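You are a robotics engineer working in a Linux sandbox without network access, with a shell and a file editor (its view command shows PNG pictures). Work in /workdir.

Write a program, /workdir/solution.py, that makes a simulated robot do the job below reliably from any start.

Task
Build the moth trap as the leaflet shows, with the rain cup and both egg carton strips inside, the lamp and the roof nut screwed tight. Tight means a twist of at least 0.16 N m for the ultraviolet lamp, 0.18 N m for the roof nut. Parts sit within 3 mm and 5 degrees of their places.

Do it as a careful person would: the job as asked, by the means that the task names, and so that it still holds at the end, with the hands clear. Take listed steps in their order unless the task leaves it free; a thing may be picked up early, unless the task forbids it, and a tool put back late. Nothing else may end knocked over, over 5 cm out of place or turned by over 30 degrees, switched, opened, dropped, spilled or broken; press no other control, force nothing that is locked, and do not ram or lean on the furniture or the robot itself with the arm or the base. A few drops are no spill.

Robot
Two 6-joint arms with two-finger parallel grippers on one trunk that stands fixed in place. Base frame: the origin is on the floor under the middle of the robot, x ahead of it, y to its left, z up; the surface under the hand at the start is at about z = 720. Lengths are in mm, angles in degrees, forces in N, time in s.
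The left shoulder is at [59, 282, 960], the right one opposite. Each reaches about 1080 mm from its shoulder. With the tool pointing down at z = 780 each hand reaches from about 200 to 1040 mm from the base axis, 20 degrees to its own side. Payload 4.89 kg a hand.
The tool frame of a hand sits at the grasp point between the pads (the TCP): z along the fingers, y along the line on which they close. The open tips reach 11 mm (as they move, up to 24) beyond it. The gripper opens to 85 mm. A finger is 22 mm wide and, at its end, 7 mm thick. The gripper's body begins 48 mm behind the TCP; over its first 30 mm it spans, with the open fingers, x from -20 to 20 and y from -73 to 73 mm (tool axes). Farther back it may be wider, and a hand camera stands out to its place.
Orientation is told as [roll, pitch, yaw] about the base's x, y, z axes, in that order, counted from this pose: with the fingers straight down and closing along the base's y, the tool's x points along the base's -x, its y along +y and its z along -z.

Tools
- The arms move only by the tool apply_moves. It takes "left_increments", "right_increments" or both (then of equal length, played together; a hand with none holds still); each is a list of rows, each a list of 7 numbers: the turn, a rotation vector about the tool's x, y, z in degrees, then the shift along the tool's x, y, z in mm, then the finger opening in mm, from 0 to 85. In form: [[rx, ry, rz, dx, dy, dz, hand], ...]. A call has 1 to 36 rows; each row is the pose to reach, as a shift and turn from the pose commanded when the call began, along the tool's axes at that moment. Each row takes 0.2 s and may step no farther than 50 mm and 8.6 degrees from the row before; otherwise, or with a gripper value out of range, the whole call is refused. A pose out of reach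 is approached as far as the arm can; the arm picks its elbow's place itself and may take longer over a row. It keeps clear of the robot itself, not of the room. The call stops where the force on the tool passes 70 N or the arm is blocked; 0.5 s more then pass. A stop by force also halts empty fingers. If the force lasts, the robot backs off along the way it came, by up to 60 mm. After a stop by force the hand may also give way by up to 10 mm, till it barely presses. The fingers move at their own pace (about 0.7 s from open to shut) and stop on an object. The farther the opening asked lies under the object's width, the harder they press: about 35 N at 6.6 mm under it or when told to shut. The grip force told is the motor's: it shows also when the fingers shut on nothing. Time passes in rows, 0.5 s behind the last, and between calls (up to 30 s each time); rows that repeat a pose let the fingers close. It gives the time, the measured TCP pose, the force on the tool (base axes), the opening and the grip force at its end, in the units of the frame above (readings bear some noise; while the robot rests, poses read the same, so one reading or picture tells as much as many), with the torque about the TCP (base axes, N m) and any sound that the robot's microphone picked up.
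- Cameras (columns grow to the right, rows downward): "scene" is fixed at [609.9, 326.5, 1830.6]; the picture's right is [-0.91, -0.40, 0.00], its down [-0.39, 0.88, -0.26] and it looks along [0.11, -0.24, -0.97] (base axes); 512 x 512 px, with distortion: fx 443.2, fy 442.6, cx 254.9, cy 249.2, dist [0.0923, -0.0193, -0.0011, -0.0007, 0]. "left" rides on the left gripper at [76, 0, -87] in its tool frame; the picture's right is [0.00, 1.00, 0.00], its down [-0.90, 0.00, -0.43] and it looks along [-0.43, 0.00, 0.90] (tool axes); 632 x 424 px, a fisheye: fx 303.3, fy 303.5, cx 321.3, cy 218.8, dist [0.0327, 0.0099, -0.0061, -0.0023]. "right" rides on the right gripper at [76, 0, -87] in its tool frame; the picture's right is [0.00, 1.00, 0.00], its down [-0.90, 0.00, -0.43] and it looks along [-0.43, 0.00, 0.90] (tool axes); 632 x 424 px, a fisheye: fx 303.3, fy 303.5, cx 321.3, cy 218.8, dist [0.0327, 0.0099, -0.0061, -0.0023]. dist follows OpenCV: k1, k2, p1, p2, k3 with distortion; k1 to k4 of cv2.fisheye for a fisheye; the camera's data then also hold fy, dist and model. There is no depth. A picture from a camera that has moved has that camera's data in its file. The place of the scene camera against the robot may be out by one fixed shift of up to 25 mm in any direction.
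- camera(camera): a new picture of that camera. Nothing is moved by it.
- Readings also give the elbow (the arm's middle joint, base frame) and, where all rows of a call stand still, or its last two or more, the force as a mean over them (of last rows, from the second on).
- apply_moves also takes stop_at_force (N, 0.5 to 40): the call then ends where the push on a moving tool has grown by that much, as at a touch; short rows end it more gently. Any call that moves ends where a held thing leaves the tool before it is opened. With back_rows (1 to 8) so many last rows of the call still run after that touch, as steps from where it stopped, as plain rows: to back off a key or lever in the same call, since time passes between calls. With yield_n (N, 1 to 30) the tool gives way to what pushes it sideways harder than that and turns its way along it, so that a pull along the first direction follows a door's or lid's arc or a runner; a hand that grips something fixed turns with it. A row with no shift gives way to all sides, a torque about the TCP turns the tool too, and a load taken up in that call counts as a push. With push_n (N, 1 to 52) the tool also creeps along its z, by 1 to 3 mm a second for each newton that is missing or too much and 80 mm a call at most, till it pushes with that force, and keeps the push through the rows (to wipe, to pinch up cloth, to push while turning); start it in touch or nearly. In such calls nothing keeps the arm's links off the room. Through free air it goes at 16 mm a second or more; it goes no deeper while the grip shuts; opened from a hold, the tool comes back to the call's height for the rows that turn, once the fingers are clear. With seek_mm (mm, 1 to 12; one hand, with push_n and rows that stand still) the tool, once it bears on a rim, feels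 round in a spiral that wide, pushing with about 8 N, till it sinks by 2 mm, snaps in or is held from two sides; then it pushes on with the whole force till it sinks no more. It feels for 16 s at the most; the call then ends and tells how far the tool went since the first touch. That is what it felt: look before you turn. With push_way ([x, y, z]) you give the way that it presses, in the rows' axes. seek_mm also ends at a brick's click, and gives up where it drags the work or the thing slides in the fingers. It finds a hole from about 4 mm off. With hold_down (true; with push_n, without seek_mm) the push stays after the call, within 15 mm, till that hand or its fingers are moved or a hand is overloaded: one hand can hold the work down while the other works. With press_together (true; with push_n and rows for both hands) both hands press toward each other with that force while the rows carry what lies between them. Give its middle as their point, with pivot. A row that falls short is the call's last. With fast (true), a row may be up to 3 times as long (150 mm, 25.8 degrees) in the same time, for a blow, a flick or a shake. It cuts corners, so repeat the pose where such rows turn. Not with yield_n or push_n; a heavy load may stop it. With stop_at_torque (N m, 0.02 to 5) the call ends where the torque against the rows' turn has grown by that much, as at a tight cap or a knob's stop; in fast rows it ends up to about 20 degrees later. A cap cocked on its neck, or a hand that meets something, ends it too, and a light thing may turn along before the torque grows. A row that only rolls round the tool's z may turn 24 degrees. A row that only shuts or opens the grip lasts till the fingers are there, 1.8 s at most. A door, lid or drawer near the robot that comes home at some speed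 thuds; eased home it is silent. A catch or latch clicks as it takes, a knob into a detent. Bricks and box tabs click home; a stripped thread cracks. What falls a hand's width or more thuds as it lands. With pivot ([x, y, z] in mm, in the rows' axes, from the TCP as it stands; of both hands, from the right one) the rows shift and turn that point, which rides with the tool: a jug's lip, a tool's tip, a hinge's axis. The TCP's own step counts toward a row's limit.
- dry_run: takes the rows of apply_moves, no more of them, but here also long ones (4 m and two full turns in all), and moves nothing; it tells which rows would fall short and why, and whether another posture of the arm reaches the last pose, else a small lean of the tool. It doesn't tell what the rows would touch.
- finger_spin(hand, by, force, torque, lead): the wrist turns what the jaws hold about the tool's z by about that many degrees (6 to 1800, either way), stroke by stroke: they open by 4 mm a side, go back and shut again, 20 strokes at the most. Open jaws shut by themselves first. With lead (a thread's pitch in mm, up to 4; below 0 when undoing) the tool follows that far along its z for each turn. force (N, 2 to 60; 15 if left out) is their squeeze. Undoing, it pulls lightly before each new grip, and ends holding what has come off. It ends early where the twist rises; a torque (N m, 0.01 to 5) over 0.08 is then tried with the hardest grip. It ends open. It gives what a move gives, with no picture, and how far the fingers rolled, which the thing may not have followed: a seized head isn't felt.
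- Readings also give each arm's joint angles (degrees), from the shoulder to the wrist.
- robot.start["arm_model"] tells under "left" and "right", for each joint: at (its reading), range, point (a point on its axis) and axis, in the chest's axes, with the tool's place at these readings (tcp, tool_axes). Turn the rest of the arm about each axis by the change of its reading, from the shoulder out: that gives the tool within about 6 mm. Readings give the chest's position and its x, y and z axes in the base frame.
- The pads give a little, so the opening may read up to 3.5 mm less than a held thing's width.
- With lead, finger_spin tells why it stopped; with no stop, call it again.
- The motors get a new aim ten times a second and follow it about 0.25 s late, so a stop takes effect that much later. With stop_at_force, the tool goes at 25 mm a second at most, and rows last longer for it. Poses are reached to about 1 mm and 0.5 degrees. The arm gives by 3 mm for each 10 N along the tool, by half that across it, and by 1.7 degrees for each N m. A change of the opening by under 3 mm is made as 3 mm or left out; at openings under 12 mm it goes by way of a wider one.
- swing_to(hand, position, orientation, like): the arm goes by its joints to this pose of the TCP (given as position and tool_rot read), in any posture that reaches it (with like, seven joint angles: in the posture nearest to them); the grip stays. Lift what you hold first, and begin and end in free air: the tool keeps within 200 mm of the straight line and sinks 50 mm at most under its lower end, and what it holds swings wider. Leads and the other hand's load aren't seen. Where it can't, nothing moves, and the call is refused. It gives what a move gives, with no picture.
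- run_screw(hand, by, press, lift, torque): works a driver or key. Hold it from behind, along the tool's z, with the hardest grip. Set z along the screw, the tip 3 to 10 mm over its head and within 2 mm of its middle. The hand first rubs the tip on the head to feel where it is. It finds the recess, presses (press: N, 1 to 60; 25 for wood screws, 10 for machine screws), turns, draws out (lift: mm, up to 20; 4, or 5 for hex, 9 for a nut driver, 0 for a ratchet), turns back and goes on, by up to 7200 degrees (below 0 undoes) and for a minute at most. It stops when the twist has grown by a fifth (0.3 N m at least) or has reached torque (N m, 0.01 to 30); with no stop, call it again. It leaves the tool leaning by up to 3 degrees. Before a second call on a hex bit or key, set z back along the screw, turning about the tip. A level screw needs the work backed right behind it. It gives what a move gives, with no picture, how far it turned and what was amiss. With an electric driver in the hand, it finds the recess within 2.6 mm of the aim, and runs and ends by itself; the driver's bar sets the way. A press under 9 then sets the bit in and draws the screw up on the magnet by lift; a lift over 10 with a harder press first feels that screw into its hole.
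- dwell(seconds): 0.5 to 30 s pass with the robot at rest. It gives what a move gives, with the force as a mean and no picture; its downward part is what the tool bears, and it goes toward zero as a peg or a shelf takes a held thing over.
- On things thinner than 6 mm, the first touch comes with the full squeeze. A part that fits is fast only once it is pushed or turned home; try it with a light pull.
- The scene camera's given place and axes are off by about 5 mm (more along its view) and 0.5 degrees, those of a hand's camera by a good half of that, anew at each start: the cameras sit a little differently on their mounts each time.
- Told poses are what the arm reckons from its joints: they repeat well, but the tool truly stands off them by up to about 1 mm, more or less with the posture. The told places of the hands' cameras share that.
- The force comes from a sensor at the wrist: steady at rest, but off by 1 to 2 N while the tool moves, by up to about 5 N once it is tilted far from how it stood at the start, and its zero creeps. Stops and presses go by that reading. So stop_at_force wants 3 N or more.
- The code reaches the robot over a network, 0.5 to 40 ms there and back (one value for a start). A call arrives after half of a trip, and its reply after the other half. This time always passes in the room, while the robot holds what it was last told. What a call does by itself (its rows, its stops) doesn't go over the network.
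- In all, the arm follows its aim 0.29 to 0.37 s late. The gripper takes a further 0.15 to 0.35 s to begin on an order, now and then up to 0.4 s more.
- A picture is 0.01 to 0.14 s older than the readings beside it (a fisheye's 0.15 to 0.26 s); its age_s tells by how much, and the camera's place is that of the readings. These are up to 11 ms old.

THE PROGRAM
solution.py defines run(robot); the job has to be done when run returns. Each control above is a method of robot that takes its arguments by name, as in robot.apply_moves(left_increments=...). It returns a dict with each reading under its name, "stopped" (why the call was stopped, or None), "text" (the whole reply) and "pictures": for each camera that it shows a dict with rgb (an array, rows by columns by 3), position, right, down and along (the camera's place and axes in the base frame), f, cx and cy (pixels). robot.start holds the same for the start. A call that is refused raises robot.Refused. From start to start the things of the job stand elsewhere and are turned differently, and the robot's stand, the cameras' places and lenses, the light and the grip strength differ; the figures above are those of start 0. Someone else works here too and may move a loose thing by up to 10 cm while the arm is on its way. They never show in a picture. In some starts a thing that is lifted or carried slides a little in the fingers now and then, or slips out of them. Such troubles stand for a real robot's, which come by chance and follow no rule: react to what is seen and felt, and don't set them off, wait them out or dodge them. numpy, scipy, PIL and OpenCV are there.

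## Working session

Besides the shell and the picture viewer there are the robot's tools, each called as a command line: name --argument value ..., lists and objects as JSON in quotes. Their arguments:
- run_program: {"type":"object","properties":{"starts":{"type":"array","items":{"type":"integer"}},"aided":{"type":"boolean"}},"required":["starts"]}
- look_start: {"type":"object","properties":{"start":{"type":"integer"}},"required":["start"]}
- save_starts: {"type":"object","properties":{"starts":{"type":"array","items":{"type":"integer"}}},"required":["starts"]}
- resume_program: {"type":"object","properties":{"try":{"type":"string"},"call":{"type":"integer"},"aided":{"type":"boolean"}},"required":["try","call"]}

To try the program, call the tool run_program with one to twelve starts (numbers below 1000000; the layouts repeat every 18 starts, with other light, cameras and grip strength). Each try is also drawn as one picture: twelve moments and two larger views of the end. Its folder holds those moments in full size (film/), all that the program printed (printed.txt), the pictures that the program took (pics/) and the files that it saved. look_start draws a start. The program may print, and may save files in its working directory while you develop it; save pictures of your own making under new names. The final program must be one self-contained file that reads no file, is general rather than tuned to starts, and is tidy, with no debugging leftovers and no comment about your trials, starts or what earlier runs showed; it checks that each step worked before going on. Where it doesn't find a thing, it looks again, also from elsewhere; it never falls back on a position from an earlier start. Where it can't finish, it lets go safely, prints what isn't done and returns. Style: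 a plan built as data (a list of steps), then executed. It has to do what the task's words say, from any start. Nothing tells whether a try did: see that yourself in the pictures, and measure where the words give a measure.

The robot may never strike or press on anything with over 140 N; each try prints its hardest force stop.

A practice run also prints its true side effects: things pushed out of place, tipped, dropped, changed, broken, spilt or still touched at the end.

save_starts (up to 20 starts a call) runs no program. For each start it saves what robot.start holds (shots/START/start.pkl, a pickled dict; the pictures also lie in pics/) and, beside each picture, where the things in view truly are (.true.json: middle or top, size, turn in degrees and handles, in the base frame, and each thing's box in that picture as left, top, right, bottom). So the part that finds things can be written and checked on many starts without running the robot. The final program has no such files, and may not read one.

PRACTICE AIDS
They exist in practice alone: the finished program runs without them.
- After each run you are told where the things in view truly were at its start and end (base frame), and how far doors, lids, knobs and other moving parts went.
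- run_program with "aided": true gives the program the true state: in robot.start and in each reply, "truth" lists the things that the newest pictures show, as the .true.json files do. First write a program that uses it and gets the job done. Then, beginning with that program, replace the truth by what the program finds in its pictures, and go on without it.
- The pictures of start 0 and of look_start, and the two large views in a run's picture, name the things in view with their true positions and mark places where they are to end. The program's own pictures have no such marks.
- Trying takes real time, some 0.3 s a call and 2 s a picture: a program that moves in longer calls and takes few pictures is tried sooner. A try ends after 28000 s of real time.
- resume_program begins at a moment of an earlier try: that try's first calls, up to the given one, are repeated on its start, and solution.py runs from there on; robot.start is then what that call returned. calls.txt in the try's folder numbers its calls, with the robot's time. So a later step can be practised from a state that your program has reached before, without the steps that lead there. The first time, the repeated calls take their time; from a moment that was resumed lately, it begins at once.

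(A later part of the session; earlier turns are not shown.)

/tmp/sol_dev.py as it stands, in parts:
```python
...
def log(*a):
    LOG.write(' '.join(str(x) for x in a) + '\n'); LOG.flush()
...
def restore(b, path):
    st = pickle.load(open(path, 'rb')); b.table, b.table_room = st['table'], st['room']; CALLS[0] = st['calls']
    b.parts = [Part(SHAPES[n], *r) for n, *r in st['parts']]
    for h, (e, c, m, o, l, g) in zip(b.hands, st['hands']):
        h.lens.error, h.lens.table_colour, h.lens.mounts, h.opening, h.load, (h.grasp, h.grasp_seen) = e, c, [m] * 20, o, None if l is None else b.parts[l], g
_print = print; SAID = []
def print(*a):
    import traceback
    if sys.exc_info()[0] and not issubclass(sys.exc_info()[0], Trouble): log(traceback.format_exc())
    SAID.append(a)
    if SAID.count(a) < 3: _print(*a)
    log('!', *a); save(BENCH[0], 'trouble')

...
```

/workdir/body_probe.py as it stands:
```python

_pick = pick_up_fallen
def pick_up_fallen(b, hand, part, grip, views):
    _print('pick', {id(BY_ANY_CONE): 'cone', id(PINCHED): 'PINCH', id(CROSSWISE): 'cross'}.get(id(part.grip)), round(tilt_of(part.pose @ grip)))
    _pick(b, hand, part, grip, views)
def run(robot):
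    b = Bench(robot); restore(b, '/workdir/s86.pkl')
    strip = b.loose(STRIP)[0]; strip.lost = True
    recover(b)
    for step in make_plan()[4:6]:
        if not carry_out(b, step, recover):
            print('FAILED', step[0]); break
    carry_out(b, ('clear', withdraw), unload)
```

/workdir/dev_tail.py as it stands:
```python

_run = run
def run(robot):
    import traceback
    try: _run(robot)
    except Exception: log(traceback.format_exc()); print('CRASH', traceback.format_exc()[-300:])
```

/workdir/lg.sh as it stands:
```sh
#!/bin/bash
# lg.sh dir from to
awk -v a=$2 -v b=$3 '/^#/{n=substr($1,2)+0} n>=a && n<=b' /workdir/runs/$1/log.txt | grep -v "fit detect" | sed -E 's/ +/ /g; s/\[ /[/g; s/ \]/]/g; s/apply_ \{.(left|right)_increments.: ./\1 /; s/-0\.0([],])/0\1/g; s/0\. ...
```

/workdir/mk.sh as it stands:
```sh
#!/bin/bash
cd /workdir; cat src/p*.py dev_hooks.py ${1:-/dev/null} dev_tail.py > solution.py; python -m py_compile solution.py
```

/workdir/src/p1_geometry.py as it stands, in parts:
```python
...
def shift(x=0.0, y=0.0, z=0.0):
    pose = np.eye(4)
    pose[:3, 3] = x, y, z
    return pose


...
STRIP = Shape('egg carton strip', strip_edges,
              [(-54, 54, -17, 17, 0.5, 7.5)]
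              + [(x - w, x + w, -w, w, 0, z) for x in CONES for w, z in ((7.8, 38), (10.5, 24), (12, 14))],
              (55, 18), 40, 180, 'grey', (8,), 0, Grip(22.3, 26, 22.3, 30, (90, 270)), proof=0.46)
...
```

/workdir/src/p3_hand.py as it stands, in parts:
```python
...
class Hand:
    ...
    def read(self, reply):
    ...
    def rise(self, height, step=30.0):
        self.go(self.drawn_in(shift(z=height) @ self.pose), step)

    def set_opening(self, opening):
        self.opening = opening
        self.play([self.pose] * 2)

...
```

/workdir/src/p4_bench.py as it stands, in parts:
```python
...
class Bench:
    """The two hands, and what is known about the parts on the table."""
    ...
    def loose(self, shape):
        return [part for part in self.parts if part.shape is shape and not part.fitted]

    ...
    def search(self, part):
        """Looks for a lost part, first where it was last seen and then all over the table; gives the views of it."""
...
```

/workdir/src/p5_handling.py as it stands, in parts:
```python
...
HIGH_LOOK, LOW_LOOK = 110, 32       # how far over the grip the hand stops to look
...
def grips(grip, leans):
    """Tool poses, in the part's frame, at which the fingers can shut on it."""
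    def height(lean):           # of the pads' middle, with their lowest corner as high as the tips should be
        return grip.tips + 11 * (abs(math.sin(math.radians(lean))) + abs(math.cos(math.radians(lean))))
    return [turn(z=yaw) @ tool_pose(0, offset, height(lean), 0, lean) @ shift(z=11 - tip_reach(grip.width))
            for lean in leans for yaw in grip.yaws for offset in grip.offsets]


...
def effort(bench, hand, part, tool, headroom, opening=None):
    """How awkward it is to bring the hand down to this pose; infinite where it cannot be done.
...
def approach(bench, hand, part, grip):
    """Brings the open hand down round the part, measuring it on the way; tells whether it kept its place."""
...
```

run_program --starts '[1,4,10,16]' --aided true

```text
start 1: the program ran to its end; ended at 281 s after 157 calls; force stops 0; side effects: none; picture: runs/062_start1/film.png
truly, at the start (base frame, mm): moth trap tub middle [921.0, -117.0, 757.0], turned 92.0 degrees; egg carton strip middle [882.0, -370.0, 740.0], turned -74.0 degrees; egg carton strip middle [736.0, -341.0, 740.0], turned 117.0 degrees; rain cup middle [627.0, -355.0, 737.0], turned -87.0 degrees; funnel lid middle [836.0, 225.0, 748.0], turned 94.0 degrees; vane middle [677.0, 291.0, 774.0], turned -94.0 degrees; vane middle [674.0, 249.0, 774.0], turned -94.0 degrees; vane middle [672.0, 208.0, 774.0], turned -94.0 degrees; vane middle [669.0, 166.0, 774.0], turned -94.0 degrees; rain roof middle [686.0, -113.0, 730.0], turned 120.0 degrees; ultraviolet lamp middle [665.0, 114.0, 793.0], turned -94.0 degrees; roof nut middle [752.0, -448.0, 728.0], turned 49.0 degrees; vane rack middle [671.0, 202.0, 732.0], turned -94.0 degrees
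truly, at the end (base frame, mm): moth trap tub middle [866.0, -191.0, 757.0], turned 77.0 degrees; egg carton strip middle [818.0, -179.0, 744.0], turned -103.0 degrees; egg carton strip middle [914.0, -201.0, 744.0], turned -103.0 degrees; rain cup middle [865.0, -191.0, 741.0], turned -71.0 degrees; funnel lid middle [836.0, 225.0, 748.0], turned 94.0 degrees; vane middle [677.0, 291.0, 774.0], turned -94.0 degrees; vane middle [674.0, 249.0, 774.0], turned -94.0 degrees; vane middle [672.0, 208.0, 774.0], turned -94.0 degrees; vane middle [669.0, 166.0, 774.0], turned -94.0 degrees; rain roof middle [686.0, -113.0, 730.0], turned 120.0 degrees; ultraviolet lamp middle [665.0, 114.0, 793.0], turned -94.0 degrees; roof nut middle [752.0, -448.0, 728.0], turned 49.0 degrees
no spot egg carton strip
far egg carton strip [1040. -420.] -145

start 4: the program ran to its end; ended at 382 s after 207 calls; force stops 0; side effects: none; picture: runs/062_start4/film.png
truly, at the start (base frame, mm): moth trap tub middle [858.0, 44.0, 757.0], turned -76.0 degrees; egg carton strip middle [638.0, 21.0, 740.0], turned 120.0 degrees; egg carton strip middle [655.0, -315.0, 740.0], turned -177.0 degrees; rain cup middle [571.0, -429.0, 737.0], turned 153.0 degrees; funnel lid middle [888.0, 371.0, 748.0], turned 85.0 degrees; vane middle [669.0, 321.0, 774.0], turned -111.0 degrees; vane middle [654.0, 281.0, 774.0], turned -111.0 degrees; vane middle [639.0, 242.0, 774.0], turned -111.0 degrees; vane middle [624.0, 203.0, 774.0], turned -111.0 degrees; rain roof middle [832.0, -194.0, 730.0], turned 160.0 degrees; ultraviolet lamp middle [606.0, 154.0, 793.0], turned -111.0 degrees; roof nut middle [651.0, -250.0, 728.0], turned 139.0 degrees; vane rack middle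 [637.0, 236.0, 732.0], turned -111.0 degrees
truly, at the end (base frame, mm): moth trap tub middle [790.0, 6.0, 757.0], turned -76.0 degrees; egg carton strip middle [838.0, 18.0, 744.0], turned 104.0 degrees; egg carton strip middle [742.0, -5.0, 744.0], turned -76.0 degrees; rain cup middle [790.0, 6.0, 741.0], turned -163.0 degrees; funnel lid middle [888.0, 371.0, 748.0], turned 85.0 degrees; vane middle [669.0, 321.0, 774.0], turned -111.0 degrees; vane middle [654.0, 281.0, 774.0], turned -111.0 degrees; vane middle [639.0, 242.0, 774.0], turned -111.0 degrees; vane middle [624.0, 203.0, 774.0], turned -111.0 degrees; rain roof middle [832.0, -194.0, 730.0], turned 160.0 degrees; ultraviolet lamp middle [606.0, 154.0, 793.0], turned -111.0 degrees; roof nut middle [651.0, -250.0, 728.0], turned 139.0 degrees; vane rack middle [637.0, 236.0, 732.0], turned -111.0 degrees
far egg carton strip [1058. -262.] 9
inject the egg carton strip slipped out of the fingers

start 10: the program ran to its end; ended at 225 s after 114 calls; force stops 0; side effects: none; picture: runs/062_start10/film.png
truly, at the start (base frame, mm): moth trap tub middle [817.0, 61.0, 757.0], turned -157.0 degrees; egg carton strip middle [636.0, 35.0, 740.0], turned -72.0 degrees; egg carton strip middle [774.0, -390.0, 740.0], turned -2.0 degrees; rain cup middle [642.0, -282.0, 737.0], turned 83.0 degrees; funnel lid middle [969.0, 347.0, 748.0], turned 131.0 degrees; vane middle [700.0, 420.0, 774.0], turned -108.0 degrees; vane middle [687.0, 380.0, 774.0], turned -108.0 degrees; vane middle [674.0, 340.0, 774.0], turned -108.0 degrees; vane middle [661.0, 300.0, 774.0], turned -108.0 degrees; rain roof middle [810.0, -180.0, 730.0], turned -90.0 degrees; ultraviolet lamp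 middle [646.0, 250.0, 793.0], turned -108.0 degrees; roof nut middle [663.0, -175.0, 728.0], turned -57.0 degrees; vane rack middle [672.0, 334.0, 732.0], turned -108.0 degrees
truly, at the end (base frame, mm): moth trap tub middle [776.0, 20.0, 757.0], turned -172.0 degrees; egg carton strip middle [1063.0, 525.0, 740.0], turned 6.0 degrees; egg carton strip middle [1039.0, -369.0, 740.0], turned 39.0 degrees; rain cup middle [775.0, 20.0, 741.0], turned 90.0 degrees; funnel lid middle [969.0, 347.0, 748.0], turned 131.0 degrees; vane middle [700.0, 420.0, 774.0], turned -108.0 degrees; vane middle [687.0, 380.0, 774.0], turned -108.0 degrees; vane middle [674.0, 340.0, 774.0], turned -108.0 degrees; vane middle [661.0, 300.0, 774.0], turned -108.0 degrees; rain roof middle [810.0, -180.0, 730.0], turned -90.0 degrees; ultraviolet lamp middle [646.0, 250.0, 793.0], turned -108.0 degrees; roof nut middle [663.0, -175.0, 728.0], turned -57.0 degrees; leaflet middle [1131.0, -34.0, 853.0], turned -72.0 degrees; vane rack middle [672.0, 334.0, 732.0], turned -108.0 degrees
far egg carton strip [1064.  526.] -174
CRASH t.pose)))
    ~~~~~^^^^^^^^^^^^^^^^^^^^^^^^^^^^^^^^^^^^^^^^^^^^^^^^^^^^^^^^^^^^^^^^^^^^^^^^^^^^
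  File "solution.py", line 2284, in print
    if SAID.count(a) < 3: _print(*a)
       ~~~~~~~~~~^^^
ValueError: The truth value of an array with more than one element is ambiguous. Use a.any() or a.all()

start 16: the program ran to its end; ended at 471 s after 250 calls; force stops 0; side effects: trap carton broken; trap carton broken; picture: runs/062_start16/film.png
truly, at the start (base frame, mm): moth trap tub middle [909.0, 115.0, 757.0], turned -31.0 degrees; egg carton strip middle [655.0, 46.0, 740.0], turned -161.0 degrees; egg carton strip middle [686.0, -259.0, 740.0], turned 88.0 degrees; rain cup middle [706.0, -360.0, 737.0], turned -4.0 degrees; funnel lid middle [899.0, 423.0, 748.0], turned -14.0 degrees; vane middle [663.0, 356.0, 774.0], turned -89.0 degrees; vane middle [664.0, 314.0, 774.0], turned -89.0 degrees; vane middle [665.0, 272.0, 774.0], turned -89.0 degrees; vane middle [666.0, 230.0, 774.0], turned -89.0 degrees; rain roof middle [862.0, -125.0, 730.0], turned -87.0 degrees; ultraviolet lamp middle [667.0, 178.0, 793.0], turned -89.0 degrees; roof nut middle [868.0, -283.0, 728.0], turned -158.0 degrees; vane rack middle [665.0, 266.0, 732.0], turned -89.0 degrees
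truly, at the end (base frame, mm): moth trap tub middle [759.0, 49.0, 757.0], turned -61.0 degrees; egg carton strip middle [713.0, 24.0, 744.0], turned -62.0 degrees; egg carton strip middle [803.0, 73.0, 744.0], turned 118.0 degrees; rain cup middle [759.0, 49.0, 741.0], turned 29.0 degrees; funnel lid middle [899.0, 423.0, 748.0], turned -14.0 degrees; vane middle [663.0, 356.0, 774.0], turned -89.0 degrees; vane middle [664.0, 314.0, 774.0], turned -89.0 degrees; vane middle [665.0, 272.0, 774.0], turned -89.0 degrees; vane middle [666.0, 230.0, 774.0], turned -89.0 degrees; rain roof middle [862.0, -125.0, 730.0], turned -87.0 degrees; ultraviolet lamp middle [667.0, 178.0, 793.0], turned -89.0 degrees; roof nut middle [868.0, -283.0, 728.0], turned -158.0 degrees; vane rack middle [665.0, 266.0, 732.0], turned -89.0 degrees
inject the egg carton strip is not between the fingers
far egg carton strip [1007. -166.] 50
lay egg carton strip 2 in its fence: the egg carton strip does not keep still
```

```bash
cd /workdir; grep -n "^!" runs/062_start16/log.txt | cut -c1-200; ./lg.sh 062_start16 75 135 190
```

```text
117:! inject the egg carton strip is not between the fingers
130:! locate egg carton strip True fallen [690.7  14.8 753.6] tilt 162 16s
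131:! truth [('strip', [655.0, -142.0, 740.0], -160.0, 0), ('strip', [686.0, -259.0, 740.0], 88.0, 0)]
143:! locate egg carton strip True  [ 655.6 -145.4  741. ] tilt 0 15s
144:! truth [('strip', [655.0, -142.0, 740.0], -160.0, 0), ('strip', [686.0, -259.0, 740.0], 88.0, 0)]
168:! FAR egg carton strip [1006.61 -166.36  719.3 ]
169:! truth [('strip', [655.0, -142.0, 740.0], -160.0, 0), ('strip', [1007.0, -168.0, 759.0], 50.0, 0)]
170:! far egg carton strip [1007. -166.] 50
242:! lay egg carton strip 2 in its fence: the egg carton strip does not keep still
#75 look 075r
 fit shut_o1 cup s0.81/44 at [706. -359.3 720.2] yaw 0.6 d[0. -0. 0. 0. 0. 0.]
#76 t166 right 7r [0,0,0,0,0,-30,33.0]','stop_at_force': 40} -> p[706.4 -358.9 788.8] rot[0. 0. 0.6] F[-0.1 0.7 -0.7] T[-0.1 -0.02 -0.02] gap34.8 gf20.0 
#77 t167 right 4r [0,0,0,0,0,-63.6,33.0]'} -> p[706.2 -358.8 852.3] rot[0. 0.1 0.6] F[0.4 0.7 -0.9] T[-0.09 0.05 -0.02] gap34.8 gf20.1 
#78 t172 right 20r [0,-0.1,-27.9,-113.6,437.0,-0.3,33.0]'} -> p[815.8 79.2 851.2] rot[-0.2 0.2 28.2] F[0.1 0.9 -0.2] T[-0.14 -0.01 0.] gap34.4 gf17.3 
#79 look 079r
#80 t173 right 4r [-0.2,-0.2,-0.4,64.4,1.9,-1.0,33.0]'} -> p[758. 49.6 852.2] rot[-0.2 -0.2 28.7] F[-0.2 0.6 -0.3] T[-0.08 -0.03 0.01] gap34.4 gf18.0 
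#81 t177 right 8r [-0.2,0.2,0.1,-0.3,0.9,61.8,33.0]','stop_at_force': 12} -> p[758.4 51.3 789.9] rot[0.3 -0.1 28.7] F[0.2 0.5 0.1] T[-0.07 0.02 0.02] gap34.4 gf18.5 
#82 look 082r
 fit refine1 tub s0.99/86 at [758.4 50.3 719.7] yaw 118.6 d[-0.3 0.2 -0.4 -0. -0. 0.1]
 fit refine2 tub s0.91/172 at [758.3 50.4 719.5] yaw 118.6 d[-0.2 0.2 -0.5 0. 0. 0.1]
#83 t178 right 2r [0.3,0.1,0.1,0.9,-0.8,6.0,33.0]'} -> p[758.1 49.8 784.7] rot[-0.2 0.4 28.7] F[0.4 1. 0.2] T[-0.15 0.06 0.01] gap34.4 gf17.7 
#84 t184 right 34r [-0.2,-0.4,0.1,-0.3,0.5,32.2,33.0]','stop_at_force': 8} -> p[758.2 50.7 762.5] rot[-0.2 -0.1 28.7] F[0. 1. 0.7] T[-0.14 -0.03 0.01] gap34.4 gf17.4 stopped in row 29 (right
 left 8 [0.5 0.2 0.6 -0.2 -0.1 0.1] F [0. 1. 0.7] T [-0.14 -0.03 0.01] True
#85 t186 right 2r [0,0,0,0,0,0,52.0]'} -> p[757.2 50.1 761.9] rot[-0.2 -0.1 28.7] F[0.3 1.3 0.1] T[-0.19 0.05 0.02] gap51.6 gf0.0 
#86 t188 right 7r [0,0,0,-0.1,-0.1,-42.0,52.0]'} -> p[757.3 50.2 804.6] rot[-0.2 -0.1 28.7] F[0.1 0.9 -0.7] T[-0.13 0. -0.01] gap51.6 gf0.2 
#87 look 087r
#88 t189 right 3r [0,0,0,-0.1,-0.2,-60,85.0]'} -> p[758. 49.7 864.1] rot[0.3 -0.1 28.7] F[0.1 0.6 -0.6] T[-0.09 0.01 -0.01] gap85.2 gf0.1 
#89 t190 right 3r [0.5,0,0,-60.6,0.4,-0.4,85.0]'} -> p[810.7 78.9 864.] rot[-0.2 0. 28.7] F[-0.1 0.6 0.1] T[-0.09 -0.03 0.01] gap85.2 gf0.0 
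#90 look 090r
===== rain cup state 90
#91 t192 right 2r [0,0,0,4.0,-0.4,-21.3,85.0]'} -> p[806.9 76.5 885.9] rot[-0.2 -0.1 28.7] F[-0.1 1.3 -0.6] T[-0.19 -0.03 0.] gap85.2 gf0.0 
#92 t194 right 7r [1.2,-15.8,9.7,202.2,-125.3,0.7,85.0]'} -> p[690.1 -130.1 885.5] rot[-0.3 -16.1 19.] F[0. 0.8 -0.1] T[-0.08 -0.07 0.01] gap85.2 gf0.0 
#93 look 093r
#94 t196 right 3r [-0.4,0.1,-0.3,74.0,0.3,-21.4,50]'} -> p[616.6 -154.5 885.7] rot[0.2 -16. 18.9] F[0.2 1.2 0.] T[-0.13 -0.04 -0.01] gap50.4 gf0.1 
#95 t198 right 3r [0.1,0,-0.4,21.3,-0.7,75.5,50]'} -> p[616.9 -155.1 807.7] rot[0.2 -15.9 19.4] F[0.3 0.6 0.1] T[-0.06 -0.02 0.01] gap50.4 gf0.0 
#96 look 096r
 fit refine1 strip s0.73/93 at [657. -141.3 719.4] yaw 19.2 d[2.6 -0.5 0.1 0. -0. -0.1]
 fit refine2 strip s0.75/191 at [654.4 -142. 720.9] yaw 19.2 d[-0.1 -0.3 1.6 0. -0. -0.1]
#97 t200 right 2r [0.3,-0.1,0.2,-0.5,0.1,-1.1,26.0]'} -> p[616.6 -154.8 808.7] rot[-0.3 -16.1 19.5] F[-0.2 0.7 0.] T[-0.07 -0.11 0.] gap26.4 gf0.1 
#98 t203 right 12r [-0.2,0.1,0.3,8.5,-0.2,30.7,26.0]','stop_at_force': 6} -> p[616.9 -154.6 777.1] rot[0.1 -16. 19.] F[-0.4 0.5 0.4] T[-0.05 -0.11 0.03] gap26.4 gf0.1 
#99 t204 right 2r [0,0,0,0,0,0,0]'} -> p[616.9 -154.6 777.1] rot[0.1 -16. 19.] F[-0.4 0.6 0.4] T[-0.06 -0.11 0.03] gap17.6 gf41.7 heard: crack
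! inject the egg carton strip is not between the fingers
===== trouble state 99
#100 t206 right 2r [0,0,0,0,0,0,27.6]'} -> p[616.9 -154.6 777.1] rot[0.1 -16. 19.] F[-0.1 0.5 0.3] T[-0.06 -0.08 0.02] gap28.0 gf0.1 
#101 t207 right 4r [0,0,0,-7.0,0,-24.3,27.6]'} -> p[617.1 -155. 802.2] rot[0.1 -15.9 19.] F[-0.1 1. -1.] T[-0.09 -0.13 -0.02] gap28.0 gf0.1 
#102 t209 right 5r [0,0,0,-43.0,0.3,-151.1,85.0]'} -> p[617. -154.9 959.5] rot[0. -15.7 19.] F[-0.1 0.7 -1.] T[-0.05 -0.12 -0.01] gap85.2 gf0.1 
#103 t210 right 4r [-0.6,15.7,-4.0,-38.0,0,10.9,85.0]'} -> p[654.6 -141.6 959.] rot[0.2 0.1 23.2] F[-1. 0.9 0.1] T[-0.13 -0.15 -0.01] gap85.2 gf0.0 
#104 look 104r
#105 t213 right 10r [0.2,0,-69.8,0.3,-0.3,-0.3,85.0]'} -> p[654.6 -141.8 959.1] rot[-0.1 0.1 92.9] F[-0.4 1.2 -0.5] T[-0.17 -0.07 0.01] gap85.2 gf0.1 
#106 look 106r
#107 t218 right 19r [-0.2,0.1,139.9,0.2,0.2,-0.2,85.0]'} -> p[654.7 -142. 959.3] rot[0. -0.1 -46.9] F[-0.2 1.1 0.1] T[-0.15 -0.04 0.] gap85.2 gf0.1 
#108 look 108r
===== locate state 108
 fit find_s3 strip s0.45/219 at [655.5 -143.1 720.9] yaw 19.7 d[0.7 -1.5 -0. -0. -0. 0.5]
! locate egg carton strip True fallen [690.7 14.8 753.6] tilt 162 16s
! truth [('strip',[655.0,-142.0,740],-160,0),('strip',[686.0,-259.0,740],88.0,0)]
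#109 t235 right 3r [0,0,0,-0.1,0,-60.7,85.0]'} -> p[654.3 -142.5 1020.5] rot[0. -0.1 -46.8] F[-0.2 1. -0.7] T[-0.15 -0.03 0.] gap85.2 gf0.1 
#110 t238 right 10r [0,0.1,-46.8,-141.3,-371.8,0.7,85.0]'} -> p[478.7 -499.3 1018.6] rot[0.2 -0.1 -0.2] F[0.3 1.4 0.2] T[-0.19 0.05 0.01] gap85.2 gf0.1 
#111 t241 left 13r [0,0.1,30.3,-210.8,-485.5,0.4,85.0]'} -> p[690.4 14.3 1019.5] rot[0.1 -0.1 -30.2] F[0.1 0.6 0.4] T[-0.07 0.04 0.01] gap85.2 gf0.0 
#112 t242 left 3r [0.1,0.1,0.2,0.1,0.5,60.2,85.0]'} -> p[690.7 15.1 959.5] rot[0.1 0.1 -30.6] F[0.2 -0.1 0.4] T[0.03 0.03 0.02] gap85.2 gf0.1 
#113 look 113l
#114 t245 left 10r [0.1,0,-70.2,-0.1,-0.3,0.2,85.0]'} -> p[690.5 15.4 958.9] rot[0.2 0. 39.5] F[0.2 -0.1 0.3] T[0.01 0.03 0.01] gap85.2 gf0.1 
#115 look 115l
#116 t249 left 19r [0.1,-0.2,139.9,0.2,-0.6,-0.4,85.0]'} -> p[691.1 14.4 959.3] rot[-0.1 -0.3 -100.3] F[0.2 0.4 0.3] T[-0.04 0.04 0.] gap85.2 gf0.0 
#117 look 117l
===== locate state 117
 fit find_s3 strip s0.60/261 at [655.6 -145.4 721.] yaw 19.8 d[-0. -3.6 0. -0. -0. 0.5]
! locate egg carton strip True [655.6 -145.4 741.] tilt 0 15s
! truth [('strip',[655.0,-142.0,740],-160,0),('strip',[686.0,-259.0,740],88.0,0)]
#118 t266 left 3r [0,0,0,-0.3,-0.1,-60.7,85.0]'} -> p[691. 14.5 1020.1] rot[-0.1 -0.3 -100.2] F[0.1 0.3 0.] T[-0.04 0.05 0.01] gap85.2 gf0.0 
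#119 t269 left 14r [-0.3,0.1,-100.2,440.5,-293.6,-1.7,85.0]'} -> p[480.7 500. 1018.9] rot[-0.1 -0.2 -0.1] F[0.4 0.2 0.5] T[-0.02 0.05 0.02] gap85.2 gf0.2 
#120 t273 right 15r [-12.3,-12.4,-88.2,-205.0,278.7,1.3,85.0]'} -> p[684.6 -221.2 1018.8] rot[0.1 -15.6 88.8] F[-0.8 0.3 0.3] T[-0.05 -0.13 -0.01] gap85.2 gf0.0 
#121 t274 right 4r [0.1,-0.4,0.1,36.0,-0.3,128.6,85.0]'} -> p[685.2 -220.9 885.3] rot[-0.3 -16.2 88.5] F[-0.3 0.8 0.9] T[-0.12 -0.07 0.01] gap85.2 gf0.2 
#122 look 122r
#123 t276 right 3r [-0.2,0.2,0.5,73.9,-0.9,-21.5,50]'} -> p[683.8 -297.4 884.8] rot[0.1 -16. 88.] F[-0.2 1. 0.4] T[-0.13 -0.02 0.01] gap50.4 gf0.0 
#124 t277 right 3r [0.1,0,0,21.8,-0.3,74.4,50]'} -> p[684.3 -298.2 807.6] rot[0.1 -15.9 88.] F[-0.6 0.4 1.2] T[-0.09 -0.11 -0.01] gap50.4 gf0.1 
#125 look 125r
 fit refine1 strip s0.78/100 at [685.6 -255.9 719.2] yaw 88.0 d[2.4 -0.2 -0.1 -0. -0. 0.]
 fit refine2 strip s0.76/195 at [685.5 -258.3 720.7] yaw 88.0 d[0. -0.1 1.4 -0. 0. 0.]
#126 t279 right 2r [0.1,-0.1,0,-0.6,0.2,-0.9,26.0]'} -> p[684.6 -298.2 808.7] rot[0.1 -15.9 88.] F[-0.3 0.7 0.4] T[-0.11 -0.05 0.] gap26.4 gf0.1 
#127 t282 right 12r [0.1,-0.1,0,8.5,0.5,30.9,26.0]','stop_at_force': 6} -> p[683.8 -297.3 776.6] rot[-0.3 -16.2 88.1] F[-0.5 0.4 1.1] T[-0.09 -0.09 0.01] gap26.4 gf0.1 
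#128 t283 right 2r [0,0,0,0,0,0,0]'} -> p[683.8 -297.3 776.6] rot[-0.3 -16.2 88.1] F[-0.5 0.2 1.] T[-0.06 -0.09 0.] gap19.2 gf41.8 heard: crack
#129 look 129r
 fit shut_o1 strip s0.29/12 at [685.5 -258.3 721.5] yaw 88.0 d[-0. 0. 0.8 -0. -0. -0.]
#130 t285 right 5r [0,0,0,-5.6,-0.1,-19.2,0]','stop_at_force': 40} -> p[683.7 -297.4 796.8] rot[-0.3 -16.2 88.1] F[-0.9 0.7 -0.6] T[-0.08 -0.14 -0.03] gap19.2 gf41.9 
#131 t286 right 2r [0,0,0,-4.7,-0.1,-16.1,0]'} -> p[683.5 -297.5 813.4] rot[-0.3 -16.2 88.1] F[-0.1 0.4 -0.1] T[-0.04 -0.04 0.] gap19.2 gf41.7 
#132 t290 right 14r [10.6,0.2,36.5,-106.9,-294.2,32.4,0]'} -> p[981.4 -195.9 813.2] rot[-0.2 -16.1 50.] F[-0.8 0.3 0.2] T[-0.03 -0.16 0.] gap19.2 gf41.6 
#133 t291 right 3r [0.1,-0.1,-0.1,5.1,0,17.3,0]','stop_at_force': 12} -> p[981.4 -195.9 795.4] rot[-0.2 -16.1 50.] F[-0.4 0.2 0.4] T[-0.02 -0.09 0.03] gap19.2 gf41.6 
#134 look 134r
#135 t296 right 30r [0.1,-0.1,-0.1,8.0,0.1,27.1,0]','stop_at_force': 4} -> p[981.8 -195.9 776.5] rot[-0.2 -16.1 50.] F[-0.7 0.8 1.2] T[-0.07 -0.19 0.] gap19.2 gf42.0 stopped in row 23 (right
```

```bash
cd /workdir; ./lg.sh 062_start16 136 250 190 | grep -B1 -A3 ",0\]'} -> .* gf[1-9]" | grep -v "fit" | head -40; echo; grep -h "crack" runs/*/log.txt | cut -c1-220 | head; grep -l crack runs/*/log.txt
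```

```text
#147 t319 left 12r [0.2,0.1,0,0,-0.3,32.8,26.0]','stop_at_force': 6} -> p[655.8 -145.2 774.4] rot[-0.3 -0.2 -70.2] F[0.5 0.5 0.2] T[-0.08 0.09 0.01] gap26.4 gf0.1 
#148 t321 left 2r [0,0,0,0,0,0,0]'} -> p[655.8 -145.2 774.5] rot[-0.4 -0.2 -70.2] F[0.3 0. 0.8] T[-0.05 0.09 0.01] gap21.6 gf41.8 
#149 look 149l
#150 t323 left 7r [0,0,0,-0.1,-0.2,-30,0]','stop_at_force': 40} -> p[655.3 -145.7 804.5] rot[-0.3 -0.2 -70.2] F[0.1 0. -0.3] T[0.01 -0.01 0.01] gap21.6 gf41.9 
#151 t324 left 4r [0,0,0,-0.2,-0.3,-62.4,0]'} -> p[655.5 -145.6 867.] rot[-0.3 -0.1 -70.2] F[0.3 0.3 -0.1] T[-0.04 0.05 0.02] gap21.6 gf41.8 
#152 t328 left 14r [-0.2,-0.7,-98.8,162.9,238.1,-1.4,0]'} -> p[823.3 88.7 866.8] rot[-0.2 -0.6 28.8] F[0.6 0.4 0.2] T[-0.07 0.08 0.02] gap21.6 gf41.5 
#153 look 153l
#154 t330 left 7r [0.2,0.4,0.4,125.8,-3.3,-1.4,0]'} -> p[714.8 25.2 867.7] rot[-0.4 0.3 28.3] F[0.5 0.5 0.1] T[-0.06 0.1 0.01] gap21.6 gf42.3 
#155 t334 left 9r [0,-0.5,-0.1,-0.3,0.6,73.8,0]','stop_at_force': 12} -> p[714.9 25.1 794.1] rot[-0.8 -0.2 28.3] F[0.7 0.8 0.7] T[-0.11 0.1 0.03] gap21.6 gf41.7 
#156 look 156l
#157 t335 left 2r [-0.4,0,-0.2,-0.1,0.2,6.2,0]'} -> p[714.8 25.3 787.7] rot[-0.3 -0.2 28.8] F[-0.1 0.4 0.4] T[-0.04 0. 0.02] gap21.6 gf41.7 
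#158 t339 left 21r [0.1,0,0.3,-0.1,-0.1,19.3,0]','stop_at_force': 5} -> p[715.6 25. 778.4] rot[-0.4 -0.2 28.8] F[0.3 0.5 1.1] T[-0.12 0.03 0.04] gap21.6 gf41.8 stopped in row 14 (left hand):
 left 5 [0.5 0.4 1.5 0. -0. 0.3] F [0.3 0.5 1.1] T [-0.12 0.03 0.04] True
#159 t340 left 2r [0,0,0,0,0,0,26.0]'} -> p[715.6 25. 778.4] rot[-0.3 -0.2 28.3] F[0.3 0.4 0.8] T[-0.05 0.05 0.03] gap26.4 gf0.0 
--
#208 t403 right 12r [0,0.1,0.2,9.6,0.2,30.9,26.0]','stop_at_force': 6} -> p[980.5 -195.9 774.7] rot[0. -16.1 49.3] F[0.1 0.6 0.] T[-0.06 -0.04 0.03] gap26.0 gf0.0 
#209 t404 right 2r [0,0,0,0,0,0,0]'} -> p[980.5 -195.9 774.6] rot[0. -16.1 49.3] F[0.1 0.9 0.] T[-0.11 -0.02 0.02] gap19.6 gf41.5 
#210 look 210r
#211 t406 right 5r [0,0,0,-5.5,0,-19.2,0]','stop_at_force': 40} -> p[980.9 -195.7 794.5] rot[0. -16.1 49.3] F[-0.5 0.8 -0.6] T[-0.08 -0.14 -0.03] gap19.6 gf41.9 
#212 t407 right 2r [0,0,0,-5.4,0,-18.6,0]'} -> p[981.1 -195.6 814.3] rot[0. -16.1 49.3] F[-0.7 0.8 -0.3] T[-0.09 -0.15 -0.03] gap19.6 gf42.2 
#213 t410 right 11r [0,0,0,216.9,-45.7,-62.1,0]'} -> p[867.6 -395.6 814.5] rot[0. -15.8 49.2] F[-0.1 0.9 -0.3] T[-0.09 -0.07 -0.01] gap19.6 gf41.8 
#214 t411 right 2r [0,-0.3,-0.1,5.2,-1.4,18.4,0]'} -> p[869.2 -396.6 795.] rot[-0.1 -16.2 49.3] F[-0.3 0.5 0.2] T[-0.03 -0.07 0.] gap19.6 gf41.9 
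#215 look 215r
#216 t416 right 29r [-0.1,0.1,0,8.0,0.5,26.4,0]','stop_at_force': 4} -> p[868.5 -396.7 774.7] rot[-0.1 -16.2 49.3] F[-0.3 0.6 0.7] T[-0.06 -0.1 -0.02] gap19.6 gf41.5 stopped in row 25 (right
#217 t418 right 2r [0,0,0,0,0,0,26.0]'} -> p[868.5 -396.7 774.7] rot[-0.1 -16.2 49.3] F[-0.3 0.5 0.2] T[-0.06 -0.09 0.] gap26.0 gf0.0 
--
#227 t434 right 12r [0.1,0,-0.2,0,0,33.0,26.0]','stop_at_force': 6} -> p[895. -367.2 772.7] rot[0.1 0. -42.2] F[-0.2 1.2 1.] T[-0.17 -0.01 -0.01] gap26.4 gf0.2 
#228 t436 right 2r [0,0,0,0,0,0,0]'} -> p[895. -367.2 772.7] rot[0.1 0. -41.8] F[-0.4 1.2 1.1] T[-0.17 -0.06 0.] gap22.4 gf41.7 
#229 look 229r
#230 t438 right 7r [0,0,0,0,0.1,-30,0]','stop_at_force': 40} -> p[894.6 -367.3 802.8] rot[0.1 0. -41.8] F[-0.1 0.9 -0.4] T[-0.13 -0.01 -0.03] gap22.4 gf42.0 
#231 t439 right 4r [0,0,0,0,0.1,-64.1,0]'} -> p[895.2 -367.2 866.9] rot[-0.3 -0.1 -41.8] F[-0.3 1. -0.6] T[-0.15 -0.03 -0.02] gap22.4 gf41.9 
#232 t444 right 20r [-0.4,-0.1,-70.2,357.4,275.7,-2.1,0]'} -> p[813.2 76.4 867.4] rot[0.4 0. 28.3] F[0.3 0.6 0.2] T[-0.08 0.04 0.] gap22.4 gf41.8 
#233 look 233r
#234 t445 right 2r [0.3,0,-0.2,10.6,3.1,0.5,0]'} -> p[802.9 74.5 867.4] rot[-0.1 -0.1 28.3] F[0.2 1.1 -0.6] T[-0.14 0.04 -0.02] gap22.4 gf42.4 
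#235 t449 right 9r [-0.2,0.1,-0.2,0.8,0,73.5,0]','stop_at_force': 12} -> p[802.3 74. 794.2] rot[-0.1 -0.1 28.8] F[0.3 1. 0.1] T[-0.14 0.05 0.] gap22.4 gf41.8 
#236 look 236r
#237 t450 right 2r [-0.2,0.1,0.3,-0.3,0.1,6.1,0]'} -> p[802. 73.7 787.6] rot[-0.1 -0.1 28.8] F[0. 0.9 0.2] T[-0.11 0. -0.01] gap22.4 gf41.4 
#238 t454 right 20r [-0.2,0.1,0.3,-0.7,0.2,19.0,0]','stop_at_force': 5} -> p[802.4 74.4 777.] rot[0.2 -0.1 28.4] F[0.1 1.1 1.] T[-0.21 -0.03 -0.02] gap22.4 gf41.7 stopped in row 16 (right ha
 left 5 [0.3 -0.1 -0.1 -0.1 -0.1 -0.1] F [0.1 1.1 1.] T [-0.21 -0.03 -0.02] True
#239 t456 right 2r [0,0,0,0,0,0,26.0]'} -> p[802.4 74.3 777.] rot[0.2 -0.1 28.4] F[0.2 1.4 0.1] T[-0.2 0.03 -0.01] gap26.0 gf0.1 

#99 t204 apply_ {'right_increments': '2r [0.0, 0.0, 0.0, 0.0, 0.0, 0.0, 0.0]'} -> p[ 616.9 -154.6  777.1] rot[  0.1 -16.   19. ] F[-0.4  0.6  0.4] T[-0.06 -0.11  0.03] gap17.6 gf41.7 heard: crack
#128 t283 apply_ {'right_increments': '2r [0.0, 0.0, 0.0, 0.0, 0.0, 0.0, 0.0]'} -> p[ 683.8 -297.3  776.6] rot[ -0.3 -16.2  88.1] F[-0.5  0.2  1. ] T[-0.06 -0.09  0.  ] gap19.2 gf41.8 heard: crack
runs/062_start16/log.txt
```

```bash
cd /workdir; for d in runs/058_* runs/062_start1 runs/062_start4 runs/062_start10; do echo $d; grep -A1 "fit refine2 strip" $d/log.txt >/dev/null; awk '/fit refine2 strip/{f=1} f&&/0.0, 0.0, 0.0, 0.0, 0.0, 0.0, 0\]|0.0, 0\]/{print; f=0}' $d/log.txt | sed -E 's/.*(rot\[[^]]*\]).*(gap.*)/   \1 \2/' ; done
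```

```text
runs/058_start100
runs/058_start208
runs/058_start209
runs/058_start210
runs/058_start211
runs/058_start212
runs/058_start213
runs/058_start214
runs/058_start215
runs/058_start216
runs/058_start217
runs/058_start218
runs/062_start1
runs/062_start4
runs/062_start10
```

```bash
cd /workdir; cat > gs.py <<'E'
import re,glob,sys,collections
rows=[]
for f in sorted(glob.glob('runs/*/log.txt')):
    L=open(f).read().split('\n'); last=None
    for i,l in enumerate(L):
        m=re.search(r'fit (refine2|pick_u\d) (\w+) .* at \[(.*?)\] yaw (\S+)',l)
        if m: last=(m.group(1),m.group(2),[float(x) for x in m.group(3).split()],float(m.group(4)))
        m=re.search(r"'2r \[(?:-?0\.0, ){6}([\d.]+)\]'\} -> p\[(.*?)\] rot\[(.*?)\].*gap([\d.]+) gf([\d.]+)(.*)",l)
        if m and last and last[1]=='strip' and float(m.group(5))>8:
            rot=[float(x) for x in m.group(3).split()]; p=[float(x) for x in m.group(2).split()]
            rows.append((f.split('/')[1],last[0],float(m.group(1)),round((rot[2]-last[3])%180),round(rot[1]),round(((p[0]-last[2][0])**2+(p[1]-last[2][1])**2)**.5),round(p[2]),float(m.group(4)),float(m.group(5)),m.group(6).strip()[:20])); last=None
print(len(rows))
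std=[r for r in rows if r[1]=='refine2' and 80<r[3]<100 and abs(r[4])<3]
print('std',len(std),collections.Counter((r[2],round(r[8]/2)*2) for r in std))
print('gaps',collections.Counter(round(r[7]*2)/2 for r in std))
for r in rows:
    if r not in std and r[0]>'03': print(r)
E
python gs.py
```

```text
430
std 368 Counter({(0.0, 24): 63, (0.0, 42): 42, (0.0, 44): 34, (0.0, 38): 32, (0.0, 28): 30, (0.0, 36): 28, (0.0, 30): 28, (0.0, 22): 23, (0.0, 32): 22, (0.0, 26): 21, (0.0, 34): 19, (0.0, 40): 16, (0.0, 20): 8, (0.0, 46): 2})
gaps Counter({21.5: 177, 22.0: 117, 21.0: 55, 22.5: 18, 0.0: 1})
('030_start48', 'refine2', 0.0, 90, -8, 2, 775, 22.1, 44.7, '')
('031_start54', 'refine2', 0.0, 90, -16, 4, 777, 21.5, 43.9, '')
('034_start59', 'refine2', 0.0, 90, -24, 5, 777, 22.4, 37.7, '')
('036_start59', 'refine2', 0.0, 90, -24, 5, 777, 22.4, 38.0, '')
('039_start59', 'refine2', 0.0, 90, -24, 5, 777, 22.0, 37.9, '')
('040_start66', 'refine2', 0.0, 90, -8, 2, 775, 22.0, 25.3, '')
('041_start72', 'refine2', 0.0, 90, -16, 4, 776, 22.4, 44.9, '')
('042_start72', 'refine2', 0.0, 90, -16, 4, 778, 21.8, 44.3, '')
('043_start77', 'refine2', 0.0, 90, -24, 5, 776, 22.2, 41.7, '')
('043_start79', 'pick_u4', 0.0, 90, 0, 1, 780, 20.8, 41.6, '')
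('045_start84', 'refine2', 0.0, 90, -8, 1, 776, 21.6, 36.8, '')
('045_start90', 'refine2', 0.0, 90, -16, 4, 776, 21.5, 33.1, '')
('053_start86', 'pick_u4', 0.0, 88, 12, 49, 769, 26.9, 30.3, '')
('053_start86', 'pick_u4', 0.0, 85, 54, 67, 745, 22.1, 30.5, '')
('054_start80', 'pick_u4', 32.0, 5, 2, 43, 765, 41.9, 34.7, '')
('054_start81', 'pick_u4', 0.0, 90, 0, 35, 787, 20.7, 42.5, '')
('054_start81', 'pick_u4', 32.0, 12, -3, 8, 826, 36.1, 15.9, '')
('054_start85', 'pick_u4', 0.0, 90, 0, 1, 787, 21.2, 24.7, '')
('054_start85', 'pick_u4', 0.0, 90, 0, 5, 784, 21.2, 24.9, '')
('054_start85', 'pick_u4', 0.0, 90, 1, 1, 786, 21.6, 24.7, '')
('054_start85', 'pick_u4', 0.0, 90, -8, 38, 785, 20.8, 24.6, '')
('054_start86', 'pick_u4', 0.0, 90, -9, 39, 784, 21.2, 30.5, '')
('054_start86', 'pick_u4', 0.0, 90, -1, 37, 780, 21.2, 31.2, '')
('054_start86', 'pick_u4', 0.0, 89, 50, 66, 745, 22.1, 31.1, '')
('054_start87', 'pick_u4', 0.0, 90, 0, 26, 837, 21.6, 33.8, '')
('054_start91', 'pick_u4', 0.0, 90, 2, 33, 779, 21.6, 43.4, '')
('054_start91', 'pick_u4', 0.0, 90, -2, 37, 784, 22.3, 43.8, '')
('055_start203', 'refine2', 0.0, 90, -24, 5, 776, 22.0, 41.2, '')
('055_start206', 'pick_u4', 0.0, 90, 6, 34, 782, 0.0, 33.1, '')
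('055_start41', 'refine2', 0.0, 90, -24, 5, 776, 21.7, 36.6, '')
('055_start58', 'pick_u4', 0.0, 90, 52, 67, 746, 22.3, 20.6, '')
('058_start100', 'pick_u4', 17.2, 180, 4, 3, 826, 35.2, 20.0, '')
('058_start210', 'refine2', 0.0, 90, -8, 2, 776, 21.3, 41.1, '')
('058_start216', 'refine2', 0.0, 90, -16, 3, 777, 21.6, 22.4, '')
('059_start0', 'refine2', 0.0, 90, -16, 3, 778, 21.3, 34.5, '')
('059_start0', 'refine2', 0.0, 90, -8, 2, 777, 20.9, 34.8, '')
('060_start0', 'refine2', 0.0, 90, -32, 6, 778, 21.3, 34.1, '')
('060_start1', 'refine2', 0.0, 90, -32, 7, 778, 21.6, 35.7, '')
('060_start1', 'pick_u4', 0.0, 90, -34, 36, 792, 22.1, 35.7, '')
('060_start10', 'refine2', 0.0, 90, -32, 7, 777, 22.3, 37.6, '')
('060_start14', 'refine2', 0.0, 90, -32, 7, 777, 21.4, 21.9, '')
('060_start16', 'refine2', 0.0, 90, -32, 7, 776, 22.0, 42.0, '')
('060_start16', 'refine2', 0.0, 90, -40, 8, 776, 21.6, 41.6, '')
('060_start4', 'refine2', 0.0, 90, -32, 7, 776, 22.4, 40.1, '')
('060_start6', 'refine2', 0.0, 90, -32, 7, 776, 22.1, 42.0, '')
('060_start7', 'refine2', 0.0, 90, -32, 7, 778, 21.6, 27.5, '')
('060_start7', 'refine2', 0.0, 90, -16, 4, 777, 0.0, 22.6, '')
('062_start1', 'refine2', 0.0, 0, -16, 40, 776, 19.9, 35.7, '')
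('062_start1', 'refine2', 0.0, 0, -16, 40, 776, 19.6, 36.1, '')
('062_start10', 'refine2', 0.0, 180, -16, 41, 777, 21.2, 37.8, '')
('062_start10', 'refine2', 0.0, 180, -16, 40, 776, 21.2, 38.0, '')
('062_start16', 'refine2', 0.0, 180, -16, 40, 777, 17.6, 41.7, 'heard: crack')
('062_start16', 'refine2', 0.0, 0, -16, 39, 777, 19.2, 41.8, 'heard: crack')
('062_start16', 'refine2', 0.0, 0, -16, 41, 775, 19.6, 41.5, '')
('062_start4', 'refine2', 0.0, 0, -16, 40, 778, 20.0, 40.2, '')
('062_start4', 'refine2', 0.0, 90, -24, 37, 777, 21.6, 40.0, '')
('062_start4', 'refine2', 0.0, 180, -24, 42, 776, 20.8, 39.7, '')
```

```bash
cd /workdir; grep -n "STRIP = " -A4 src_v4/p1*.py | cut -c1-200; grep -n -i "strip" body_strip.py body.py body_probe.py | cut -c1-200 | head -30; ls runs | head -30 | tr '\n' ' '; grep -n -i "carton" shots/0/pics/000_scene.true.json | head -3
```

```text
281:STRIP = Shape('egg carton strip', strip_edges,
282-              [(-54, 54, -17, 17, 0.5, 7.5)] + [(x - w, x + w, -w, w, 0, z) for x in (-36, 0, 36) for w, z in ((7.8, 38), (10.5, 24), (12, 14))],
283-              (55, 18), 40, 180, 'grey', (8,), 0, Grip(22.3, 26, 22.3, 30, (90, 270)))
284-CUP = Shape('rain cup', cup_edges, [(17.3, 18.5, 33.5)], (18,), 34, 0, 'yellow', (20, 33), 0, Grip(36, 54, 3, 16))
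285-NUT = Shape('roof nut', nut_edges, [(13.3, 6.5, 15.5)], (14,), 16, 0, 'red', (7, 15), 0, Grip(28, 46, 8, 4.5))
body_strip.py:8:    if hand.load and hand.load.shape is STRIP and len(DONE) < 3 and rng(self).random() < 0.8:
body.py:41:    for shape, seat, entry in ((CUP, shift(z=4), 16), (STRIP, shift(0, 50, 4), 6), (STRIP, shift(0, -50, 4), 6), (LID, shift(z=47), 27)):
body_probe.py:8:    strip = b.loose(STRIP)[0]; strip.lost = True
002_start10 003_start10 004_start8 005_start10 006_start18 006_start19 006_start20 006_start21 006_start22 006_start23 006_start24 006_start25 006_start26 007_start0 007_start1 007_start14 007_start15 007_start2 007_start3 007_start4 007_start5 007_start6 007_start7 008_start2 009_start2 010_start3 010_start7 011_start3 011_start7 012_start7 1:{"time_s": 0.0, "things": [{"name": "moth trap tub", "centre": [901.0, 143.0, 757.0], "size": [180.0, 180.0, 74.0], "yaw": 57.0, "tilt": 0, "foot_top_z": [720.0, 794.0], "box": [118, 199, 221, 301]}, {"name": "egg carton strip", "centre": [726.0, 158.0, 740.0], "size": [110.0, 36.0, 40.0], "yaw": -110.0, "tilt": 0, "foot_top_z": [720.0, 760.0], "box": [212, 265, 253, 307]}, {"name": "egg carton strip", "centre": [986.0, -271.0, 740.0], "size": [110.0, 36.0, 40.0], "yaw": 92.0, "tilt": 0, "foot_top_z": [720.0, 760.0], "box": [197, 88, 226, 129]}, {"name": "rain cup", "centre": [678.0, -334.0, 737.0], "size": [36.0, 34.0, 34.0], "yaw": -7.0, "tilt": 0, "foot_top_z": [720.0, 754.0], "box": [318, 120, 332, 137]}, {"name": "funnel lid", "centre": [906.0, 423.0, 748.0], "size": [182.0, 182.0, 56.0], "yaw": -10.0, "tilt": 0, "foot_top_z": [720.0, 776.0], "box": [57, 302, 170, 415]}, {"name": "vane", "centre": [722.0, 514.0, 774.0], "size": [3.0, 57.0, 96.0], "yaw": -97.0, "tilt": 0, "foot_top_z": [726.0, 822.0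], "box": [150, 421, 179, 441]}, {"name": "vane", "centre": [718.0, 472.0, 774.0], "size": [3.0, 57.0, 96.0], "yaw": -97.0, "tilt": 0, "foot_top_z": [726.0, 822.0], "box": [161, 403, 189, 422]}, {"name": "vane", "centre": [713.0, 430.0, 774.0], "size": [3.0, 57.0, 96.0], "yaw": -97.0, "tilt": 0, "foot_top_z": [726.0, 822.0], "box": [172, 386, 199, 403]}, {"name": "vane", "centre": [708.0, 389.0, 774.0], "size": [3.0, 57.0, 96.0], "yaw": -97.0, "tilt": 0, "foot_top_z": [726.0, 822.0], "box": [183, 370, 209, 385]}, {"name": "rain roof", "centre": [780.0, -104.0, 730.0], "size": [160.0, 160.0, 20.0], "yaw": -88.0, "tilt": 0, "foot_top_z": [720.0, 740.0], "box": [226, 162, 285, 218]}, {"name": "ultraviolet lamp", "centre": [702.0, 337.0, 793.0], "size": [28.0, 28.0, 122.0], "yaw": -97.0, "tilt": 0, "foot_top_z": [732.0, 854.0], "box": [200, 350, 216, 363]}, {"name": "roof nut", "centre": [855.0, -316.0, 728.0], "size": [28.0, 27.0, 16.0], "yaw": 81.0, "tilt": 0, "foot_top_z": [720.0, 736.0], "box": [257, 107, 266, 118]}, {"name": "vane rack", "centre": [712.0, 424.0, 732.0], "size": [220.0, 72.0, 24.0], "yaw": -97.0, "tilt": 0, "foot_top_z": [720.0, 744.0], "box": [150, 342, 228, 445]}]}
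```

```bash
cd /workdir; cat > body_crack.py <<'E'

def trial(b, strip, yaw, lean, x, opening, asked, tips=30, dx=0):
    hand = b.hands[1]
    strip.hold = replace(STRIP.grip, opening=opening, tips=tips, yaws=(yaw, yaw + 180))
    options = [shift(x) @ g @ shift(dx) for g in grips(strip.hold, (lean,))]
    grip = min(options, key=lambda g: effort(b, hand, strip, strip.pose @ g, HIGH_LOOK))
    approach(b, hand, strip, grip)
    out = []
    for a in asked:
        hand.set_opening(a); out.append((a, hand.gap, hand.grip_force, 'CRACK' * ('crack' in hand.last['text'])))
    _print('yaw', yaw, 'lean', lean, 'x', x, 'open', opening, 'dx', dx, out)
    hand.set_opening(opening); hand.rise(40, 10)
    return any(o[3] for o in out)
def run(robot):
    b = Bench(robot); restore(b, '/workdir/runs/062_start16/state_90.pkl')
    A, B = b.loose(STRIP)
    for strip, tests in ((A, [(90, 0, 0, 32, [0]), (90, 16, 36, 26, [0]), (90, 0, 0, 26, [0], 30, 12), (90, 0, 0, 26, [0], 30, 18), (0, 0, 0, 26, [19, 16, 13, 0]), (0, 0, 0, 26, [0]), (0, 0, 0, 44, [0]), (0, 0, 36, 26, [0]), (0, -16, 36, 26, [0])]),
                         (B, [(0, -16, -36, 26, [17, 14, 11, 0]), (0, 16, -36, 26, [16]), (0, -16, -36, 26, [15]), (0, -16, 0, 26, [0]), (0, -16, -36, 26, [0])])):
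        for t in tests:
            try:
                if trial(b, strip, *t): break
            except Trouble as e:
                _print(t, e); b.hands[1].rise(40, 10); strip.lost = False
E
./mk.sh body_crack.py; ls runs/062_start16/state_9*
```

```text
runs/062_start16/state_90.pkl
runs/062_start16/state_99.pkl
```

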